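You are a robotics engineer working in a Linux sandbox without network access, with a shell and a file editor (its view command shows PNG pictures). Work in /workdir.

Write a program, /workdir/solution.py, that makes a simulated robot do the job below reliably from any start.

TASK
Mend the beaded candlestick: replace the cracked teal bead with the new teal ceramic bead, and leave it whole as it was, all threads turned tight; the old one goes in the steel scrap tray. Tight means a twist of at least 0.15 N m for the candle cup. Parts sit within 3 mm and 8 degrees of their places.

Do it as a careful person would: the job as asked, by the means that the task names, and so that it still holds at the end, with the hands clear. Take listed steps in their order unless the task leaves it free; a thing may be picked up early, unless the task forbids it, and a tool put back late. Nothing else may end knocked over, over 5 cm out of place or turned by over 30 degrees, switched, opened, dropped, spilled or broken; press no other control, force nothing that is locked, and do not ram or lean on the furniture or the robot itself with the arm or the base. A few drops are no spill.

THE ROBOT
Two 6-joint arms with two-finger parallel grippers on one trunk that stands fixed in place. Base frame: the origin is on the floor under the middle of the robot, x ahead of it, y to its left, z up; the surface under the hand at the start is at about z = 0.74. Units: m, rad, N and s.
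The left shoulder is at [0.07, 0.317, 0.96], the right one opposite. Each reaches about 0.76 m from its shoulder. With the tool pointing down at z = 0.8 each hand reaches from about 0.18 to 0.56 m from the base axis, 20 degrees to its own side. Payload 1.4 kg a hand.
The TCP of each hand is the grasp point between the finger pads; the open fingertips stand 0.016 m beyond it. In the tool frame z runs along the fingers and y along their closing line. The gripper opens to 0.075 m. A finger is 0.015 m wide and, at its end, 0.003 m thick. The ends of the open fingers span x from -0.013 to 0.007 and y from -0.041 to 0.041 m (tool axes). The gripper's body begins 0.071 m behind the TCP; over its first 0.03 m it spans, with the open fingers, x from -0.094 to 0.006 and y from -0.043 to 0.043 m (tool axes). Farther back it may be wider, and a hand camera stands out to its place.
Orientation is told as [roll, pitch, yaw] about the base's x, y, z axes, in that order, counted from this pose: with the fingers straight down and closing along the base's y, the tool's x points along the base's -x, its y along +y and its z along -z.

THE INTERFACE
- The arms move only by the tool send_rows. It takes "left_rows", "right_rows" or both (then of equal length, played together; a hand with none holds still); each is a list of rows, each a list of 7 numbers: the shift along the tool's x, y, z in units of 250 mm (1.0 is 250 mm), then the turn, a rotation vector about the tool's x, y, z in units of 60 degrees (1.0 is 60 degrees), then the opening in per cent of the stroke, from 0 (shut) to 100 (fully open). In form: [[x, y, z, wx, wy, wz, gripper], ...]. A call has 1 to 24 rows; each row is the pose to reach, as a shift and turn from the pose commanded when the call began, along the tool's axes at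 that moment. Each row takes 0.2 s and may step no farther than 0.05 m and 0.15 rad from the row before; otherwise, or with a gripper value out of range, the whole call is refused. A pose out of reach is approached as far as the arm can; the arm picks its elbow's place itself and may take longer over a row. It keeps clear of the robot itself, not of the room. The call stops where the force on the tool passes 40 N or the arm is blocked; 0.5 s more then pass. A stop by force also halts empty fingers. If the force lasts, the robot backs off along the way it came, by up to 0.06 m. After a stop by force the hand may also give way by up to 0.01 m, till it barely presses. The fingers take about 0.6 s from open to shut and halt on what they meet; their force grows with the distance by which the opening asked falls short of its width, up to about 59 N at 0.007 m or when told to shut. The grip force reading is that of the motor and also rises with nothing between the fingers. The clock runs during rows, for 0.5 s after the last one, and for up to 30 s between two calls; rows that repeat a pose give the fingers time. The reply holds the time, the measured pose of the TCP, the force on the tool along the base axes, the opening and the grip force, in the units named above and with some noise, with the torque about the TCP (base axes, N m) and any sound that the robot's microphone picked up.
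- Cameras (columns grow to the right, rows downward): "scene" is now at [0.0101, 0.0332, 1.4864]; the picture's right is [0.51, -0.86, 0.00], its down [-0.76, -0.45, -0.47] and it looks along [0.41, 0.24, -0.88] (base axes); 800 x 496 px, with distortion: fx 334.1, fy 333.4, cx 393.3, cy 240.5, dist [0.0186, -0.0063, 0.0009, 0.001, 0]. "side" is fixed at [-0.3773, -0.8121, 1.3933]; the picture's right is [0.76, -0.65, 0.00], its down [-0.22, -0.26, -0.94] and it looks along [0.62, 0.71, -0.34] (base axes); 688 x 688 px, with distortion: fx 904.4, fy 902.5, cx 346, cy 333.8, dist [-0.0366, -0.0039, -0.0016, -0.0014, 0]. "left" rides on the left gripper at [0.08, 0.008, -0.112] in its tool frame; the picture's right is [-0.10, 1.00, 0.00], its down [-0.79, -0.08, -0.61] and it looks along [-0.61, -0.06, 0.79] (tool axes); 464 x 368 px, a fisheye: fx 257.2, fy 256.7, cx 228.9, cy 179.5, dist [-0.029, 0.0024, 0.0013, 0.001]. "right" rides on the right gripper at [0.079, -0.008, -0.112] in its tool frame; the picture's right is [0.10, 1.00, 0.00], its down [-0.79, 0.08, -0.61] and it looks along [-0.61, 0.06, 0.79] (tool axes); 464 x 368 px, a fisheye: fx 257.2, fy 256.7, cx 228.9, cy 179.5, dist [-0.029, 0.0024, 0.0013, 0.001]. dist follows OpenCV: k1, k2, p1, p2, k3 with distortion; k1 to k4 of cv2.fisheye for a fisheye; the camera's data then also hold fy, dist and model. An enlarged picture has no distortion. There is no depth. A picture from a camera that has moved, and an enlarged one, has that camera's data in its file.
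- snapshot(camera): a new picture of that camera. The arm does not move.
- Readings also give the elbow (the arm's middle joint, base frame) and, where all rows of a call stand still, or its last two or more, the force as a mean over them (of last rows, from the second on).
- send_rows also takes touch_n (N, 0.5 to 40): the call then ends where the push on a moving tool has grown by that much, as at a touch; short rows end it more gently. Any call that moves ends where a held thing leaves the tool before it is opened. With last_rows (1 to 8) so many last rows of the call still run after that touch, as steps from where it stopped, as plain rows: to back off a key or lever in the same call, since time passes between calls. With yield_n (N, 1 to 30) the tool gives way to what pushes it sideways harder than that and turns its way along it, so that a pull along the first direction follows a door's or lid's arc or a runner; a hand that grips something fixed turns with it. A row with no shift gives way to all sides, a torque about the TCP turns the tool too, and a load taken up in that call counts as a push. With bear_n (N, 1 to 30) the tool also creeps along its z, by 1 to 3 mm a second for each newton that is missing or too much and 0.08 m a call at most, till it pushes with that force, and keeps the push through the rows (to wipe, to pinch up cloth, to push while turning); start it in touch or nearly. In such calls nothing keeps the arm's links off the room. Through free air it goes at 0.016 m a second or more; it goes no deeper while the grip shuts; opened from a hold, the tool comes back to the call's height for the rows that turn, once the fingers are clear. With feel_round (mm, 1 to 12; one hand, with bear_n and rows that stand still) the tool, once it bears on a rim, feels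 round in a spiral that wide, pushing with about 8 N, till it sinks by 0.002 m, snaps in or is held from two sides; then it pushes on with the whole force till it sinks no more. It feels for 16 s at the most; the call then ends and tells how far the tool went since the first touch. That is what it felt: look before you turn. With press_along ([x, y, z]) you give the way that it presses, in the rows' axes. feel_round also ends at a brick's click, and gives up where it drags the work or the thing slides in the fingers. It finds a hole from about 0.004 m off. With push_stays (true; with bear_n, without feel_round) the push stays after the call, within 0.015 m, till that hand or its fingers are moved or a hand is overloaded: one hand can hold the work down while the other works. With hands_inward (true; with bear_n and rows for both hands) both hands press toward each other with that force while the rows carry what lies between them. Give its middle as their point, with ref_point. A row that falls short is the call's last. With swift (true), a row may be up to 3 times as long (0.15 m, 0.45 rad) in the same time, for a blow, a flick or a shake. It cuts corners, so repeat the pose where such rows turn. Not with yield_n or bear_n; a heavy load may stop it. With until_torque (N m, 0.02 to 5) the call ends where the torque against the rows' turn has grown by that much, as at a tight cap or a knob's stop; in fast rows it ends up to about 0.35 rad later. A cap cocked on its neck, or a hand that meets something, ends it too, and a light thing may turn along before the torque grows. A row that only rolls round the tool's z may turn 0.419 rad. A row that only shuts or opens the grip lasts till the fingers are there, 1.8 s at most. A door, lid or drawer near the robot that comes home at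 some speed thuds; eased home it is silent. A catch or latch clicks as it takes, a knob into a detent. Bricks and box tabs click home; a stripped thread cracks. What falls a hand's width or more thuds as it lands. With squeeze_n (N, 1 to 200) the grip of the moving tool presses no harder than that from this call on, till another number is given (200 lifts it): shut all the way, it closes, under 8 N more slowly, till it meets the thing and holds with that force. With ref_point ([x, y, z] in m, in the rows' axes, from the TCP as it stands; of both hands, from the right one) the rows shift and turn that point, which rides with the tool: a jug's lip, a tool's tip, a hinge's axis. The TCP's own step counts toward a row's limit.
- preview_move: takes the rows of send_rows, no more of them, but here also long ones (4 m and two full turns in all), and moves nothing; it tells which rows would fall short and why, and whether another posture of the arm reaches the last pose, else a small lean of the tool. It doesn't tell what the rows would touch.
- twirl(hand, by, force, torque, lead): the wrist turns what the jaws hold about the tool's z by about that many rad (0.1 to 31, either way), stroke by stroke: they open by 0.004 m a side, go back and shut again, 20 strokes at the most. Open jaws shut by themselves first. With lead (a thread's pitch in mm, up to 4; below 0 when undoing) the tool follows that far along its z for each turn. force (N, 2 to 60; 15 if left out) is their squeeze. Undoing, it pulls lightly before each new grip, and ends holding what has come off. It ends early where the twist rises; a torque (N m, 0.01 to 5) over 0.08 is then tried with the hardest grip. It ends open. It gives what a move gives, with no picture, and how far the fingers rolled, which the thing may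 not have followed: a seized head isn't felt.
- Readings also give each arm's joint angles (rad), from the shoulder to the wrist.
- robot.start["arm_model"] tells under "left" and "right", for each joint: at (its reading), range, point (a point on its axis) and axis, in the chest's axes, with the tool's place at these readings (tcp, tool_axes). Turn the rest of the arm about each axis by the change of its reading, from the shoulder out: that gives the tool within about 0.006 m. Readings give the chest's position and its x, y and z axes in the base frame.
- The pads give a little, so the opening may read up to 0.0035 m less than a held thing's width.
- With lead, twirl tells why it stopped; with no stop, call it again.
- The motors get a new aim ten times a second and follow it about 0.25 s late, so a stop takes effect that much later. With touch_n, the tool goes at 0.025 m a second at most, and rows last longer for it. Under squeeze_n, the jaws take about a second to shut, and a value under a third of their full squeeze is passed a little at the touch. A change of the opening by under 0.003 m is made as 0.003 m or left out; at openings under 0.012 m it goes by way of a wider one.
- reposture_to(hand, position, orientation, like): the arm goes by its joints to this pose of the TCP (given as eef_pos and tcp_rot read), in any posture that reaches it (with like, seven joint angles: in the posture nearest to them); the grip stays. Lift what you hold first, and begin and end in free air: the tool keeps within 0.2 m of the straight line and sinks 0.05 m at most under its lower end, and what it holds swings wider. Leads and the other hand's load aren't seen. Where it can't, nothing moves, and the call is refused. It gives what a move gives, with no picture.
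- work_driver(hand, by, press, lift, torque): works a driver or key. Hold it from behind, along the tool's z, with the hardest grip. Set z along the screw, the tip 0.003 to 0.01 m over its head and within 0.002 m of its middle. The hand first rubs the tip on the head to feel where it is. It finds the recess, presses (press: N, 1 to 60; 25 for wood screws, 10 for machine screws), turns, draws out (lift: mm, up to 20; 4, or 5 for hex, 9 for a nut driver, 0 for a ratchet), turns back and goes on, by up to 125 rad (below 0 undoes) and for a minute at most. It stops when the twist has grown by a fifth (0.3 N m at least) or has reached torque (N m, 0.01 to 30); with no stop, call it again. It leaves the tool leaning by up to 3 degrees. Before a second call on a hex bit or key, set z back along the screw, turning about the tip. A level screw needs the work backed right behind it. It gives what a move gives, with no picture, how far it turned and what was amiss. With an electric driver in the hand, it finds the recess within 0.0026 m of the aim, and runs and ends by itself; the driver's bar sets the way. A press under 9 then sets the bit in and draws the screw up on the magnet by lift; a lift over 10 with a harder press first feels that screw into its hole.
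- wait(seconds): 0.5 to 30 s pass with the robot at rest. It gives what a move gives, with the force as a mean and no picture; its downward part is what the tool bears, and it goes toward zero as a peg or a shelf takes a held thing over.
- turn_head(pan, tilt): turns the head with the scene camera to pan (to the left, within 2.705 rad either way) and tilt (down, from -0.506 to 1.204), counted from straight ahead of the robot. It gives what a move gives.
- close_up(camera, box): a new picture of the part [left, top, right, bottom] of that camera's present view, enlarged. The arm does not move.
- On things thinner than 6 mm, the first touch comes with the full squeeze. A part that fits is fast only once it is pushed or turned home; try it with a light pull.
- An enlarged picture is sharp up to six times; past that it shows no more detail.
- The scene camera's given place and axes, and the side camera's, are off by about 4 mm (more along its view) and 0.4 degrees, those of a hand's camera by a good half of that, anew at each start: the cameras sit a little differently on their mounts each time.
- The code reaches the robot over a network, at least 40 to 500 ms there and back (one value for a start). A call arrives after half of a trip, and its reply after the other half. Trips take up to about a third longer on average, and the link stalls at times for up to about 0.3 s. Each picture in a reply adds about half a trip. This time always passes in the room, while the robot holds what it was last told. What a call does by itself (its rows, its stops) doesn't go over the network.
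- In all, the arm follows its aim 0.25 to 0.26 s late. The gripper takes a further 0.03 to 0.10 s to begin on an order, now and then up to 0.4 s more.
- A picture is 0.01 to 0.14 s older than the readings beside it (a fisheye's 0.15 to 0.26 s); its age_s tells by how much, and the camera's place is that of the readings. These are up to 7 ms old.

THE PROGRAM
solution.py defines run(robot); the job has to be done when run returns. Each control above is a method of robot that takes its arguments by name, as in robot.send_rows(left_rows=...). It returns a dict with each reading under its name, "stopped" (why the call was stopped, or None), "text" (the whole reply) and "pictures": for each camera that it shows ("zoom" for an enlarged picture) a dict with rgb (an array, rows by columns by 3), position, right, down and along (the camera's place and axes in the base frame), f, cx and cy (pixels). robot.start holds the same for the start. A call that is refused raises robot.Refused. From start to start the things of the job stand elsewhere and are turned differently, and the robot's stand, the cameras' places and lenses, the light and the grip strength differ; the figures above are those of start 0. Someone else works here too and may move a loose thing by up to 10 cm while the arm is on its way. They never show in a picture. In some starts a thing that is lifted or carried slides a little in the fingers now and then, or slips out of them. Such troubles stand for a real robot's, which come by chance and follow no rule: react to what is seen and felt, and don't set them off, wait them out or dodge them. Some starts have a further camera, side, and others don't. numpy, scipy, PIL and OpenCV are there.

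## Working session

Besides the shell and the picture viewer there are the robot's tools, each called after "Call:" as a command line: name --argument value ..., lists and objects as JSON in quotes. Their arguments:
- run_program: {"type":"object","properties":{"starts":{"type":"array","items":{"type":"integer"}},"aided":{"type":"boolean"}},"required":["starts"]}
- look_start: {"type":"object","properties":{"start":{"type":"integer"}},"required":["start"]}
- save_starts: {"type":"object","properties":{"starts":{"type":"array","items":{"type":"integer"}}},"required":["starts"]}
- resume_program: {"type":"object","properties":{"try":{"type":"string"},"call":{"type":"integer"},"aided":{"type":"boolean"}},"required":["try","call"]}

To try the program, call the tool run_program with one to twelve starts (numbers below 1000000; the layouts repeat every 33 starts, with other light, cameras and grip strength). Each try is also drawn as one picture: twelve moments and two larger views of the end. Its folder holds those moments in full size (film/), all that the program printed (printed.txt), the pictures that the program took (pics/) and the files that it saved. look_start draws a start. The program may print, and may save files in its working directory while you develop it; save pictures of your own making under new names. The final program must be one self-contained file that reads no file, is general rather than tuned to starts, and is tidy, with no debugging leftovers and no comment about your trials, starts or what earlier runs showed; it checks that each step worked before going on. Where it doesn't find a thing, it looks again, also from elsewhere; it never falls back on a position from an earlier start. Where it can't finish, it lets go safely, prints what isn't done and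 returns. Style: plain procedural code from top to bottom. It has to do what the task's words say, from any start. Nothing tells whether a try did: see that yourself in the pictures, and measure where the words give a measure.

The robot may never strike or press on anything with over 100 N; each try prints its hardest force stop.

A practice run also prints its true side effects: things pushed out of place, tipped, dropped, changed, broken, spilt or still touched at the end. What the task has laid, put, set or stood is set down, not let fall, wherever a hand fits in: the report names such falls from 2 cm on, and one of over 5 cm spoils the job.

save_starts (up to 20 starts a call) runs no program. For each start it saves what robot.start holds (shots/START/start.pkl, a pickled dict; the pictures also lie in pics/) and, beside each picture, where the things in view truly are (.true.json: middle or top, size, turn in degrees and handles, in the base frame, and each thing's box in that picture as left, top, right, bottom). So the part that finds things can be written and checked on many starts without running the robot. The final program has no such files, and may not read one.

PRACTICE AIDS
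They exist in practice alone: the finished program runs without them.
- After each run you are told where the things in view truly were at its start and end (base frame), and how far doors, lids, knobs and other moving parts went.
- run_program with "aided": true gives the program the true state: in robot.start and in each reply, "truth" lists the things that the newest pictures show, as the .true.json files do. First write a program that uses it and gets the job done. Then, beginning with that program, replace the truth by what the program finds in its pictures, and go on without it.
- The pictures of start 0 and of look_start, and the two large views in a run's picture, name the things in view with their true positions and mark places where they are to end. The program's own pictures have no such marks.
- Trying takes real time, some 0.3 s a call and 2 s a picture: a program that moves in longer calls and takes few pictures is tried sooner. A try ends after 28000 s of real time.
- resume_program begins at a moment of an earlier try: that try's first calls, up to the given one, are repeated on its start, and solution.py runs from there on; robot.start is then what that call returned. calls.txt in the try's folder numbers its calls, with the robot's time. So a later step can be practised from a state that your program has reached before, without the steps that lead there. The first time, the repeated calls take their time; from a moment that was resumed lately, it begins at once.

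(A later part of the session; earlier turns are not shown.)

```bash
cd /workdir; cat dev/src/3_arms.py
```

```text
# ---------------------------------------------------------------- the arms

def new_job(robot):
    job = SimpleNamespace(robot=robot, now=dict(robot.start), arms=[], table=0.74, stack=list(BROKEN),
                          stick=None, tray=None, bench=None, first_view=None, home=None, worker=None, carrier=None,
                          cup_height=seat(BROKEN[:-1]), loose={"new": None}, lying={}, lost=None, aim=None,
                          shunned=[], in_vain=[], unsure=True, learnt=False, tight=False, done=False)
    chest = np.array(robot.start["chest position"])
    for name in ("left", "right"):
        model, pic = robot.start["arm_model"][name], robot.start["pictures"][name]
        arm = SimpleNamespace(
            job=job, name=name, zero=np.array(model["at"])[JOINTS], limits=np.array(model["range"])[JOINTS],
            points=np.array(model["point"])[JOINTS] + chest, joint_axes=np.array(model["axis"])[JOINTS],
            tcp=np.array(model["tcp"]) + chest, axes=Rotation.from_matrix(np.array(model["tool_axes"]).T).as_matrix(),
            lens={key: pic[key] for key in ("f", "fy", "cx", "cy", "dist", "model", "rgb")},
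            offsets=np.zeros(6), shift=np.zeros(3), mount=np.zeros(6), sightings=[], tips=None,
            gap=STROKE, held=None, grasp=None, width=None)
        _, tcp, axes = read_pose(arm)
        arm.eye = axes.T @ (pic["position"] - tcp)
        arm.eye_axes = Rotation.from_matrix(axes.T @ camera_axes(pic).T).as_matrix()
        job.arms.append(arm)
    return job


def call(job, control, **arguments):
    try:
        reply = getattr(job.robot, control)(**arguments)
    except job.robot.Refused as refusal:
        raise Mishap(f"{control} was refused: {refusal}") from refusal
    job.now.update(reply)
    dbg.called(job, control, reply)  #DEV
    return reply


def reading(arm, what):
    return np.array(arm.job.now[f"{arm.name}_{what}"])


def read_pose(arm):
    axes = Rotation.from_euler("xyz", reading(arm, "tcp_rot")).as_matrix() @ FINGERS_DOWN
    return reading(arm, "joint angles")[JOINTS], reading(arm, "eef_pos"), axes


def chain(arm, angles):
    """The tool's place and axes at these joint angles, then the joints' places and axes."""
    spin, shift, points, axes = np.eye(3), np.zeros(3), np.zeros((6, 3)), np.zeros((6, 3))
    for i in range(6):
        points[i], axes[i] = spin @ arm.points[i] + shift, spin @ arm.joint_axes[i]
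        joint = turn(arm.joint_axes[i] * (angles[i] - arm.zero[i]))
        shift, spin = shift + spin @ (arm.points[i] - joint @ arm.points[i]), spin @ joint
    return spin @ arm.tcp + shift, spin @ arm.axes, points, axes


def solve(arm, tcp, axes, angles):
    """Joint angles for a tool pose, or None."""
    angles = np.array(angles, float)
    for _ in range(30):
        place, tool, points, joint_axes = chain(arm, angles)
        miss = np.r_[tcp - arm.shift - place, 0.2 * cv2.Rodrigues(axes @ tool.T)[0][:, 0]]
        if miss @ miss < 1e-10:
            return angles
        slopes = np.vstack([np.cross(joint_axes, place - points).T, 0.2 * joint_axes.T])
        step = np.linalg.solve(slopes.T @ slopes + 1e-5 * np.eye(6), slopes.T @ miss)
        angles += step * min(1, 0.4 / np.abs(step).max())
    return None


def polar(arm, point):
    """Bearing and distance of a point from the arm's own upright axis."""
    x, y = (np.asarray(point)[..., :2] - arm.points[0, :2]).T
    return np.arctan2(y, x), np.hypot(x, y)


def reaches(arm, tcp, axes, margin=0.05):
    bearing = polar(arm, tcp)[0]
    angles = solve(arm, tcp, axes, [-bearing, 0.6, 1.6, 0.9, 1.57, yaw_and_lean(axes)[0] - bearing])
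    return angles is not None and angles[2] > 0.5 and (
        np.abs(angles - arm.offsets - arm.limits.mean(1)) < np.ptp(arm.limits, axis=1) / 2 - margin).all()


def eased(arm, tcp, axes):
    """A pose, with the fingers leaning out a little if the wrist cannot bend far enough for it."""
    bearing = polar(arm, tcp)[0]
    for lean in np.arange(0, 0.2, 0.015):
        leaning = turn(lean * np.array([np.sin(bearing), -np.cos(bearing), 0])) @ axes
        if reaches(arm, tcp, leaning, 0.025):
            return tcp, leaning
    return tcp, axes


def true_pose(arm, angles, tcp, axes, offsets):
    """A pose as read, corrected for the offsets of the joints."""
    read, true = chain(arm, angles), chain(arm, angles + offsets)
    return tcp + true[0] - read[0], true[1] @ read[1].T @ axes


def pose(arm):
    tcp, axes = true_pose(arm, *read_pose(arm), arm.offsets)
    return tcp + arm.shift, axes


def eye_pose(arm, tcp, axes, mount):
    return tcp + axes @ (arm.eye + mount[:3]), axes @ turn(mount[3:]) @ arm.eye_axes


def check_hold(arm, reply):
    """If the held part has left the fingers, open them and note where it was lost."""
    job, name = arm.job, arm.held
    if name and ("left the tool" in (reply["stopped"] or "") or reading(arm, "finger_gap") < 0.6 * arm.width):
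        if name != "cup" or "cup" not in job.stack:
            job.lost, job.loose[name] = name, np.r_[pose(arm)[0][:2], job.table]
        release(arm, arm.width + 0.018)
        raise Mishap(f"the {name} part slipped out of the fingers")


def play(arm, path, gaps=None, **options):
    """Run through true poses, one to a row. Returns whether the call was stopped early."""
    gaps = gaps or [arm.gap] * len(path)
    for first in range(0, len(path), 24):
        angles, rows = read_pose(arm)[0] + arm.offsets, []
        for tcp, axes in [pose(arm)] + [eased(arm, *row) for row in path[first:first + 24]]:
            solved = solve(arm, tcp, axes, angles)
            angles = angles if solved is None else solved
            rows.append(true_pose(arm, angles, tcp, axes, -arm.offsets))
        start, tool = rows[0]
        rows = [[*(tool.T @ (tcp - start) / 0.25), *(turn_of(tool.T @ axes) / (np.pi / 3)), 100 * gap / STROKE]
                for (tcp, axes), gap in zip(rows[1:], gaps[first:])]
        reply = call(arm.job, "send_rows", **{f"{arm.name}_rows": np.round(rows, 6).tolist()}, **options)
        arm.gap = gaps[first + len(rows) - 1]
        dbg.moved(arm, pose(arm), path[first + len(rows) - 1], reply, options)  #DEV
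        check_hold(arm, reply)
        if "leant on" in reply["text"] and path[-1][0][2] < path[0][0][2] - 0.002:
            raise Mishap("the arm touched something on its way down")
        if reply["stopped"]:
            return True
        if np.linalg.norm(pose(arm)[0] - path[first + len(rows) - 1][0]) > 0.025:
            raise Mishap("the hand fell short of its aim")
    return False


def line(start, end, step=0.03, spin=0.12):
    """Poses along the straight way between two poses, without the first."""
    shift, twist = end[0] - start[0], turn_of(end[1] @ start[1].T)
    count = int(max(1, np.ceil(np.linalg.norm(shift) / step), np.ceil(np.linalg.norm(twist) / spin)))
    return [(start[0] + shift * k / count, turn(twist * k / count) @ start[1]) for k in range(1, count + 1)]


def move(arm, tcp, axes=None, step=0.03):
    now = pose(arm)
    if play(arm, line(now, (tcp, now[1] if axes is None else axes), step)):
        raise Mishap("the hand was stopped on its way")


def settle(arm, tcp, axes, within=0.0012):
    """Move to a pose, and once more if the soft joints have left the hand short of it."""
    move(arm, tcp, axes, 0.02)
    if np.linalg.norm(pose(arm)[0] - tcp) > within:
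        move(arm, tcp, axes)


def shut(arm, name, place, part_axes=np.eye(3)):
    """Grip the part whose base is at this place, and check that it is between the fingers."""
    squeeze, width = CUP_SQUEEZE if name == "cup" else BEAD_SQUEEZE, width_across(name, part_axes, pose(arm)[1])
    play(arm, [pose(arm)], [0.0], squeeze_n=squeeze)
    for _ in range(3):
        if reading(arm, "finger_force") < 0.5 * squeeze:
            play(arm, [pose(arm)] * 2)
    if abs(reading(arm, "finger_gap") + 0.0018 - width) > 0.005:
        release(arm, 2 * PARTS[name].radius + 0.018)
        raise Mishap(f"the fingers missed the {name} part")
    tcp, axes = pose(arm)
    arm.held, arm.width, arm.grasp = name, width, (axes.T @ (place - tcp), axes.T @ part_axes)


def release(arm, gap):
    arm.held = None
    play(arm, [pose(arm)] * 2, [min(gap, STROKE)] * 2)


def grip_point(place, tip, axes):
    """Where the TCP goes for the fingertips to take a part at the height tip over a place."""
    return place + UP * (tip + 0.004 + 0.006 * np.linalg.norm(axes[:2, 2])) - axes[:, 2] * (FINGERTIP - 0.004)


def way_up(arm, tcp, axes, level=CRUISE):
    """The two corners of the way from a working pose up to a level: straight up, then inward."""
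    top = max(tcp[2], arm.job.table + level)
    (bearing, distance), (yaw, lean) = polar(arm, tcp), yaw_and_lean(axes)
    inward = np.array([np.cos(bearing), np.sin(bearing)]) * max(0, distance - WORK_RADIUS - 0.01)
    return [(np.r_[tcp[:2], min(tcp[2] + HOVER, top)], axes), (np.r_[tcp[:2] - inward, top], facing(yaw, max(lean, 0)))]


def route(arm, start, goal, level):
    """The corners of the way up to a level, round the arm's own axis, and down to the goal."""
    (rise, leave), (sink, arrive) = way_up(arm, *start, level), way_up(arm, *goal, level)
    ends = np.array([[*polar(arm, tcp), tcp[2], *yaw_and_lean(axes)] for tcp, axes in (leave, arrive)])
    count = int(np.ceil(np.abs((ends[1] - ends[0]) / [0.085, 0.035, 0.035, 0.11, 0.08]).max())) + 1
    swing = [(np.r_[arm.points[0, :2] + distance * np.array([np.cos(bearing), np.sin(bearing)]), z], facing(yaw, lean))
             for bearing, distance, z, yaw, lean in np.linspace(*ends, count)]
    return [rise if reaches(arm, *rise) else start, *swing, sink if reaches(arm, *sink) else goal, goal]


def travel(arm, tcp, axes, gap=None):
    """Go to a pose over everything on the bench. A held part goes gently, and low if that way is clear."""
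    job, start = arm.job, pose(arm)
    job.aim, corners = (tcp, axes), route(arm, start, (tcp, axes), CRUISE)
    if arm.held and max(start[0][2], tcp[2]) < job.table + LOW + 0.03:
        low, columns = route(arm, start, (tcp, axes), LOW), obstacles(job)
        if all(clearance(job, columns, *corner, arm.width) > 0.02 for corner in low):
            corners = low
    path, last = [], start
    for corner in corners:
        if np.linalg.norm(corner[0] - last[0]) > 0.002 or np.abs(corner[1] - last[1]).max() > 0.01:
            path, last = path + line(last, corner, 0.022 if arm.held else 0.045, 0.14), corner
    path.append((tcp, axes))
    top = max(place[2] for place, _ in path)
    rising = min(k for k, (place, _) in enumerate(path) if place[2] > top - 0.002)
    gaps = [arm.gap if gap is None or k < min(rising, 8) else gap for k in range(len(path))]
    if play(arm, path, gaps):
        raise Mishap("the hand was stopped on its way")


def tuck(arm):
    """Take the arm out to its own side, clear of the bench and of the head's view."""
    place = arm.points[0, :2] + [0.09, 0.23 * np.sign(arm.points[0, 1])]
    tcp = np.r_[place, arm.job.table + 0.26]
    if np.linalg.norm(pose(arm)[0] - tcp) > 0.03:
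        travel(arm, tcp, facing(0.0))


def take_turn(arm):
    for other in arm.job.arms:
        if other is not arm:
            tuck(other)


# ---------------------------------------------------------------- looking from the hand

def hand_view(arm, pic):
    """A picture of the hand's camera, with the camera's true place."""
    tcp, axes = pose(arm)
    eye, eye_axes = eye_pose(arm, tcp, axes, arm.mount)
    return {**pic, "position": eye, "right": eye_axes[:, 0], "down": eye_axes[:, 1], "along": eye_axes[:, 2],
            "hand": (tcp, axes, reading(arm, "finger_gap"))}


def wait_till_still(job):
    """Pictures come late, and an arm with its elbow nearly straight is slow to come to rest."""
    time.sleep(2.5 if min(read_pose(arm)[0][2] for arm in job.arms) < 1.0 else 0.45)


def widened(points, margin):
    return np.concatenate([points + margin * np.r_[way, 0] for way in CIRCLE[::24]])


def zoom(job, camera, view, points, least):
    """An enlarged picture of these points, at least so many pixels of the whole view wide."""
    wait_till_still(job)
    size = np.array(view["rgb"].shape[1::-1])
    pixels = project(view, points)
    low, high = pixels.min(0), pixels.max(0)
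    side = int(np.clip((high - low).max() + 12, least, 300))
    left, top = np.clip((low + high - side) / 2, 0, size - side).astype(int).tolist()
    return dict(call(job, "close_up", camera=camera, box=[left, top, left + side, top + side])["pictures"]["zoom"])


def hand_zoom(arm, points, margin):
    return hand_view(arm, zoom(arm.job, arm.name, hand_view(arm, arm.lens), widened(points, margin), 78))


def find_fingertips(arm):
    """See where the hand's camera truly sits, from the fingertips in its picture."""
    tcp, axes = pose(arm)
    shape = finger_shape(reading(arm, "finger_gap"))
    pic = hand_zoom(arm, extent(shape, tcp, axes), 0.008)
    del pic["hand"]
    tips = fit(pic, shape, tcp, axes, reach=0.01, tilt=0.003, spin=0.003)
    dbg.log('tips', np.round(axes.T @ (tips.place - tcp) * 1000, 1), '%.2f' % tips.score)  #DEV
    if tips.score > 0.55:
        arm.tips = camera_axes(pic) @ (tips.place - pic["position"])
        calibrate(arm)


def calibrate(arm):
    """Find the joints' offsets and the camera's mounting that best explain what the camera has seen."""
    def errors(x):
        offsets, mount, mark = x[:6], x[6:12], x[12:]
        misses = [offsets / np.radians([0.2, 0.4, 0.4, 2, 2, 2]), mount / ([0.003] * 3 + [0.004] * 3),
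                  (mark - start[12:]) / [0.05, 0.05, 0.005]]
        if arm.tips is not None:
            eye, eye_axes = eye_pose(arm, np.zeros(3), np.eye(3), mount)
            misses.append((eye + eye_axes @ arm.tips) / 0.0003)
        for read, point, upright in arm.sightings:
            eye, eye_axes = eye_pose(arm, *true_pose(arm, *read, offsets), mount)
            misses += [(eye + eye_axes @ point - mark - 0.12 * UP) / 0.0006, (eye_axes @ upright)[:2] / 0.002]
        return np.concatenate(misses)

    x = start = np.r_[arm.offsets, arm.mount, arm.job.stick[:2], arm.job.table]
    for _ in range(3):
        misses = errors(x)
        slopes = np.stack([(errors(x + 1e-5 * way) - misses) / 1e-5 for way in np.eye(len(x))], 1)
        x = x - np.linalg.lstsq(slopes, misses, rcond=None)[0]
    arm.offsets, arm.mount = x[:6], x[6:12]
    dbg.log('calib', np.round(np.degrees(x[:6]), 2), np.round(x[6:9] * 1000, 1), np.round(np.degrees(x[9:12]), 2), np.round(x[12:] * 1000, 1), 'rms %.2f' % errors(x).std())  #DEV
    return x[12:], errors(x).std()


def see_stick(arm, pic, reach=0.008, hiders=()):
    """The candlestick's place, from its foot and rod. A cup that is not at its seat only hides things."""
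    job = arm.job
    shape = stick_shape([name for name in job.stack if name != "cup"])
    shape["hiders"] += list(hiders)
    found = fit(pic, shape, job.stick, reach=reach)
    dbg.log('   stick', np.round(found.place * 1000, 1), '%.2f' % found.score)  #DEV
    if found.score < 0.35:
        raise Mishap("the candlestick is not where it was")
    job.stick = found.place
    return found.place


def look_at_whole_stick(arm):
    """Find the candlestick with its cup on, even from a hand whose tilt is not yet known."""
    job = arm.job
    shape = stick_shape(job.stack, with_beads=True)
    pic = hand_zoom(arm, extent(shape, job.stick), 0.02)
    for slant in [(0, 0), *(0.055 * CIRCLE[::12]), *(0.1 * CIRCLE[6::12])]:
        found = fit(pic, shape, job.stick, turn([*slant, 0]), reach=0.03, tilt=0.06, spread=14)
        found = fit(pic, shape, found.place, found.axes, reach=0.005, tilt=0.06, spread=8)
        dbg.log('whole', np.round(found.place * 1000, 1), np.round(np.degrees(found.axes[:2, 2]), 2), '%.2f' % found.score)  #DEV
        if found.score > 0.48:
            return pic, found
    raise Mishap("the candlestick is not where it was")


def see_held(arm, pic):
    """Find where the held part is now, as it may have slid in the fingers. Returns None if it is not seen."""
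    tcp, axes = pose(arm)
    found = fit(pic, part_shape(arm.held), tcp + axes @ arm.grasp[0], axes @ arm.grasp[1], reach=0.012, tilt=0.08)
    dbg.log('   held', arm.held, np.round(axes.T @ (found.place - tcp) * 1000, 1), 'was', np.round(arm.grasp[0] * 1000, 1), 'tilt', np.round(np.degrees(found.axes[:2, 2]), 1))  #DEV
    if not is_part(pic, arm.held, found):
        return None
    arm.grasp = (axes.T @ (found.place - tcp), axes.T @ found.axes)
    return found


def held_extent(arm):
    tcp, axes = pose(arm)
    return extent(part_shape(arm.held), tcp + axes @ arm.grasp[0], axes @ arm.grasp[1])
```

```bash
cd /workdir; cat dev/src/4_bench.py
```

```text
# ---------------------------------------------------------------- the bench from above

def disc(radius):
    return cv2.getStructuringElement(cv2.MORPH_ELLIPSE, (2 * int(radius / CELL) + 1,) * 2)


def depth_inside(mask):
    return cv2.distanceTransform(mask.astype(np.uint8), cv2.DIST_L2, 5) * CELL


def share_under(mask, kernel):
    return cv2.filter2D(mask.astype(np.float32), -1, kernel.astype(np.float32) / kernel.sum())


def unlike(image, other):
    """How much two pictures differ in each cell, from 0 to 1."""
    return np.minimum(np.linalg.norm(image.astype(np.float32) - other, axis=2) / 40, 1)


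def look_down(job, arm=None):
    """A new picture, from the head or an arm's hand, laid out on the table's plane with the bare wood marked."""
    camera = arm.name if arm else "scene"
    wait_till_still(job)
    pic = dict(call(job, "snapshot", camera=camera)["pictures"][camera])
    pic = hand_view(arm, pic) if arm else pic
    top = sample(pic["rgb"], project(pic, np.dstack([GRID, np.full(GRID.shape[:2], job.table)])))
    top = cv2.GaussianBlur(top, (0, 0), 1.0)
    blue, green, light = tints(top)
    core = (np.abs(GRID - [0.42, 0]) < [0.15, 0.4]).all(2) & (blue < -0.2) & (light > 150)
    if core.sum() < 1000:
        raise Mishap("the bench is not in view")
    core &= light > 0.6 * np.percentile(light[core], 90)
    light = light / np.median(light[core])
    wood = (blue - np.median(blue[core]) < 0.19) & (np.abs(green - np.median(green[core]) - 0.02) < 0.16) & (light > 0.55)
    grey = ~wood & (np.abs(green) < 0.25) & (np.abs(blue) < 0.3) & (light > 0.33)
    return SimpleNamespace(arm=arm, pic=pic, top=top, light=light, wood=wood, grey=grey)


def map_bench(job, view):
    """Find the bench top, and the large things on it, which rise steeply from their near edges."""
    _, labels, stats, _ = cv2.connectedComponentsWithStats(cv2.erode(view.wood.astype(np.uint8), disc(0.008)))
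    bare = cv2.dilate((labels == 1 + stats[1:, cv2.CC_STAT_AREA].argmax()).astype(np.uint8), disc(0.008))
    hull = cv2.convexHull(cv2.findNonZero(np.uint8(depth_inside(bare) > 0.03)))
    bench = depth_inside(cv2.fillConvexPoly(np.ones_like(bare), hull, 0)) < 0.03
    cores = bench & (depth_inside(bare == 0) > 0.075)
    large = (bare == 0) & (depth_inside(~cores) < 0.11)
    sight = GRID - view.pic["position"][:2]
    ahead = GRID + 0.02 * sight / np.linalg.norm(sight, axis=2, keepdims=True)
    near_edges = ~large & (sample(depth_inside(large), (ahead - GRID[0, 0])[..., ::-1] / CELL) > 0.009)
    columns = np.dstack([GRID, np.minimum(2.4 * depth_inside(~near_edges), 0.27)])
    tall = bench & large & (depth_inside(large) < 0.14)
    job.bench = SimpleNamespace(room=depth_inside(bench & ~large), tall=columns[::5, ::5][tall[::5, ::5]])
    dbg.surveyed(job, view)  #DEV


def views(job):
    """Views of the bench, one after another: from the head with the arms out of the way, then from the hands."""
    for pan in (0.0, 0.3, -0.3):
        for arm in job.arms:
            tuck(arm)
        call(job, "turn_head", pan=pan, tilt=1.0)
        view = look_down(job)
        if pan == 0:
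            job.first_view = job.first_view or view
            map_bench(job, view)
        yield view
    for arm in sorted(job.arms, key=lambda arm: arm is not job.worker):
        take_turn(arm)
        for bearing in np.array([-0.7, -0.25, 0.25]) * np.sign(arm.points[0, 1]):
            place = arm.points[0, :2] + 0.33 * np.array([np.cos(bearing), np.sin(bearing)])
            travel(arm, np.r_[place, job.table + 0.24], facing(bearing), STROKE)
            yield look_down(job, arm)


def room_at(job, places):
    """Distance from places to the bench's edge or to the large things that stand on it."""
    cells = (np.reshape(places, (1, -1, 3))[..., :2] - GRID[0, 0]) / CELL
    return sample(job.bench.room, cells[..., ::-1])[0]


def under(job, view, cell, height):
    """The place on the table under a thing that is seen in this cell and is so high."""
    seen, eye = GRID.reshape(-1, 2)[cell], view.pic["position"]
    return np.r_[seen + (eye[:2] - seen) * height / (eye[2] - job.table), job.table]


def peaks(job, view, mask, radius, height):
    """Places on the bench where a mask holds a round patch of this radius, the clearest first."""
    match = share_under(mask, disc(radius)) - 0.5 * share_under(mask, disc(radius + 0.015))
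    cells = np.flatnonzero((match == cv2.dilate(match, disc(0.025))) & (match > 0.1))
    places = []
    for cell in sorted(cells, key=lambda cell: -match.flat[cell]):
        place = under(job, view, cell, height)
        if room_at(job, place)[0] > 0 and all(apart(place, other) > 0.015 for other in places):
            places.append(place)
    return places


def view_zoom(job, view, shape, place):
    points = extent(shape, place)
    if view.arm:
        return hand_zoom(view.arm, points, 0.025)
    return zoom(job, "scene", view.pic, widened(points, 0.02), 100)


def spot_stick(job, view):
    """Look for the candlestick wherever its blue or its red bead may be."""
    shape, guesses = stick_shape(job.stack, with_beads=True), []
    for name in {"blue", "red"} & set(job.stack):
        height = seat(job.stack[:job.stack.index(name)]) + PARTS[name].height / 2
        guesses += peaks(job, view, has_colour(view.top, name), 0.014, height)[:4]
    rough = [fit(view.pic, shape, guess, reach=0.02, rise=0.002, spread=2) for guess in guesses]
    for guess in sorted(rough, key=lambda found: -found.score)[:3]:
        found = fit(view_zoom(job, view, shape, guess.place), shape, guess.place, reach=0.02, rise=0.003, tilt=0.01)
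        dbg.log('spot stick', np.round(found.place * 1000, 1), '%.2f %.2f' % (guess.score, found.score), len(rough))  #DEV
        if found.score > 0.42:
            job.stick = np.r_[found.place[:2], job.table]
            return True
    return False


def spot_tray(job, view):
    """The tray is a grey rectangle with wood all round it. What is neither hides it and does not count."""
    scale = 1 / (1 - TRAY[2] / (view.pic["position"][2] - job.table))
    cells, best = np.dstack(np.mgrid[-44:45, -44:45]) * CELL, (0.0,)
    for yaw in np.arange(0, np.pi, np.pi / 18):
        outside = (np.abs(cells @ turn(UP * yaw)[:2, :2]) - scale * TRAY[:2] / 2).max(2)
        match = job.bench.room > 0.03
        for kernel, right in ((outside < -0.002, view.grey), (np.abs(outside - 0.01) < 0.007, view.wood)):
            match = match * share_under(right, kernel) / np.maximum(share_under(view.grey | view.wood, kernel), 0.5)
        best = max(best, (match.max(), yaw, match.argmax()))
    dbg.log('spot tray', np.round(under(job, view, best[2], TRAY[2]) * 1000, 1), np.round(np.degrees(best[1])), '%.2f' % best[0])  #DEV
    if best[0] > 0.6:
        job.tray = (under(job, view, best[2], TRAY[2]), turn(UP * best[1]))
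    return best[0] > 0.6


def over_tray(job, place, margin):
    return job.tray is not None and (np.abs((place - job.tray[0]) @ job.tray[1])[:2] < TRAY[:2] / 2 + margin).all()


def scrapped(job):
    return "old" in job.loose and over_tray(job, job.loose["old"], -0.008)


def cells_of(job, view, points):
    """The grid cells, as columns and rows, in which these points are seen."""
    eye = view.pic["position"]
    seen = eye[:2] + (points[:, :2] - eye[:2]) * (eye[2] - job.table) / (eye[2] - points[:, 2:])
    return (seen - GRID[0, 0])[:, ::-1] / CELL


def silhouettes(job, view, known):
    """The cells that show the candlestick or one of the known loose parts."""
    mask, things = np.zeros(GRID.shape[:2], np.uint8), []
    if job.stick is not None:
        things = [extent({"solids": [solid]}, job.stick) for solid in stick_shape(job.stack, with_beads=True)["solids"]]
    for name in known:
        axes = job.lying.get(name, np.eye(3))
        things.append(extent(part_shape(name), base_place(name, job.loose[name], axes), axes))
    for points in things:
        cv2.fillConvexPoly(mask, cv2.convexHull(np.int32(np.round(cells_of(job, view, points)))), 1)
    return mask


def note_part(job, name, found):
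    job.loose[name] = np.r_[spot_of(name, found)[:2], job.table]
    job.lying.pop(name, None)
    if tilt_of(name, found.axes[:, 2]) > STANDING:
        job.lying[name] = found.axes


def likely_places(job, view, name, known):
    """Where a patch of the part's size has its colour and, as the head sees it, was not there at first."""
    part, mask = PARTS[name], has_colour(view.top, PARTS[name].colour)
    if part.colour == "white":
        mask &= ~view.wood
    if part.colour == "brass":   # much like the wood, so it has to stand out from it
        plain = np.where(job.bench.room[..., None] > 0, view.top, np.median(view.top[view.wood], 0)).astype(np.uint8)
        mask = (mask + 0.5 * (view.wood & ~mask)) * unlike(plain, cv2.medianBlur(plain, 31))
    if view.arm is None and job.loose[name] is not None:
        mask = mask * unlike(view.top, job.first_view.top)
    in_reach = np.min([apart(GRID, arm.points[0]) for arm in job.arms], 0) < 0.72
    mask = mask * in_reach * (cv2.dilate(silhouettes(job, view, known), disc(0.005)) == 0)
    places = peaks(job, view, mask, part.radius, part.height / 2)
    places = sorted(places, key=lambda place: name == "white" and over_tray(job, place, 0.005))[:5]
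    return places + [job.loose[name]] * (job.loose[name] is not None)


def spot_part(job, view, name, guesses, known, least):
    """Look closely at each guess for a loose part, and note the first that fits so well."""
    taken = silhouettes(job, view, known)

    def free(spot):
        return sample(taken, cells_of(job, view, (spot + UP * PARTS[name].waist)[None])[None])[0, 0] == 0

    rise = 0.012 if view.arm and not view.arm.sightings else 0.003
    for guess in [guess for guess in guesses if free(guess) and in_view(view.pic, guess[None])[0]]:
        found = fit_resting(view_zoom(job, view, part_shape(name), guess), name, guess, 0.02, rise)
        doubt = 0.08 * any(apart(guess, place) < 0.025 for place in job.in_vain)
        dbg.log('spot', name, np.round(guess * 1000), len(guesses), found and np.round(spot_of(name, found) * 1000, 1))  #DEV
        if found and found.score > least + doubt and free(spot_of(name, found)):
            note_part(job, name, found)
            return True
    return False


def find_things(job):
    """Find the candlestick, the tray and the loose parts, looking again from elsewhere for what is missing.

    The parts that are still at their places come first, so that the two teal beads are not mixed up.
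    """
    known, stick, tray = [], False, False
    for count, view in enumerate(views(job)):
        stick, tray = stick or spot_stick(job, view), tray or spot_tray(job, view)
        for name, place in list(job.loose.items()):
            if name not in known + [job.lost] and place is not None and spot_part(job, view, name, [place], known, 0.4):
                known.append(name)
        for name in sorted(job.loose, key=lambda name: name == job.lost):
            if stick and name not in known:
                guesses = likely_places(job, view, name, known)
                known += [name] * spot_part(job, view, name, guesses, known, 0.5 if count else 0.4)
        missing = ["candlestick"] * (not stick) + ["tray"] * (not tray)
        missing += [f"{name} part" for name in job.loose if name not in known]
        if not missing:
            job.lost = None
            return
    raise Stuck(f"the {missing[0]} is nowhere to be seen")


# ---------------------------------------------------------------- finding room

def obstacles(job, without=None):
    """What the hand has to keep clear of, as upright columns: x, y, radius and height."""
    columns = [(0.145, y, 0.025, 0.16) for y in np.arange(-0.4, 0.41, 0.02)]
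    columns += [(x, y, 0.01, height) for x, y, height in job.bench.tall]
    for name, place in job.loose.items():
        if name != without:
            part = PARTS[name]
            columns.append((*place[:2], part.radius, 2 * part.radius if name in job.lying else part.height))
    if without != "stick":
        columns += [(*job.stick[:2], radius, height) for radius, height in
                    ((0.051, 0.011), (0.04, 0.018), (0.024, max(seat(job.stack), ROD_TOP)))]
    middle, axes = job.tray
    rim = np.c_[CIRCLE[::3] / np.abs(CIRCLE[::3]).max(1, keepdims=True), np.zeros(32)] * TRAY / 2
    columns += [(x, y, 0.002, TRAY[2]) for x, y, _ in rim @ axes.T + middle]
    return np.array(columns)


def clearance(job, columns, tcp, axes, gap):
    """The least distance from the hand to the columns and the table. The hand is a set of balls: x, y, z, radius."""
    y = gap / 2 / MM
    half = np.array([(0, y + 2, 10, 6), (-8, y, -6, 13), (-22, y, -35, 22), (-65, y, -58, 20),
                     (-12, 28, -80, 24), (-72, 28, -80, 24)])
    balls = np.r_[half, half * [1, -1, 1, 1], [(-44, 0, -130, 42), (-44, 0, -190, 55), (-44, 0, -245, 50),
                                               (35, 0, -130, 22), (88, 0, -122, 34)]] * MM
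    middles = balls[:, :3] @ axes.T + tcp
    heights = middles[:, 2] - job.table
    beside = np.maximum(apart(middles[:, None], columns) - columns[:, 2], 0)
    above = np.maximum(heights[:, None] - columns[:, 3], 0)
    return min((np.hypot(beside, above) - balls[:, 3:]).min(), (heights - balls[:, 3])[balls[:, 2] < -0.02].min())


def room_for(arm, columns, tcp, axes, gap):
    """The least clearance of the hand at a pose and on the way to it; -1 if the arm does not reach."""
    corners = [(tcp, axes)] + way_up(arm, tcp, axes)
    if not all(reaches(arm, *corner) for corner in corners):
        return -1.0
    way = corners[:1] + line(*corners[:2], 0.03, 1.0) + line(*corners[1:], 0.05, 0.3)
    return min(clearance(arm.job, columns, *step, gap) for step in way)


def times_failed(job, tcp, axes):
    """How often a mishap came near this pose."""
    return sum(apart(tcp, place) < 0.03 and np.abs(axes - tool).max() < 0.3 for place, tool in job.shunned)


def best_grip(arm, places, tip, gap, without=None, leans=(0.0,)):
    """The tool axes that take a standing part at each of these places with most room, or None."""
    columns, best = obstacles(arm.job, without), (-np.inf, None)
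    for lean in leans:
        for twist in TWISTS:
            axes = facing(polar(arm, places[0])[0] + twist, lean)
            points = [grip_point(place, tip, axes) for place in places]
            cost = 0.003 * abs(twist) + 0.04 * abs(lean) + 0.012 * times_failed(arm.job, points[0], axes)
            if 0.025 - cost > best[0]:
                room = min(0.025, *[room_for(arm, columns, tcp, axes, gap) for tcp in points])
                if room > 0.005 and room - cost > best[0]:
                    best = (room - cost, axes)
    return best[1]


def free_places(job, radius, cost, without=None):
    """Places on the bench with room for a round thing, the cheapest first, some way apart."""
    places = np.dstack([GRID, np.full(GRID.shape[:2], job.table)])[::6, ::6][job.bench.room[::6, ::6] > radius + 0.02]
    columns = obstacles(job, without)
    places = places[((apart(places[:, None], columns) - columns[:, 2]).min(1) > radius + 0.025)
                    & (apart(places, job.tray[0]) > 0.06)]
    costs = cost(places) + sum(0.1 * (apart(places, place) < 0.04) for place, _ in job.shunned)
    chosen = []
    for place in places[np.argsort(costs)][:np.isfinite(costs).sum()]:
        if len(chosen) < 40 and all(apart(place, other) > 0.02 for other in chosen):
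            chosen.append(place)
    return chosen
```

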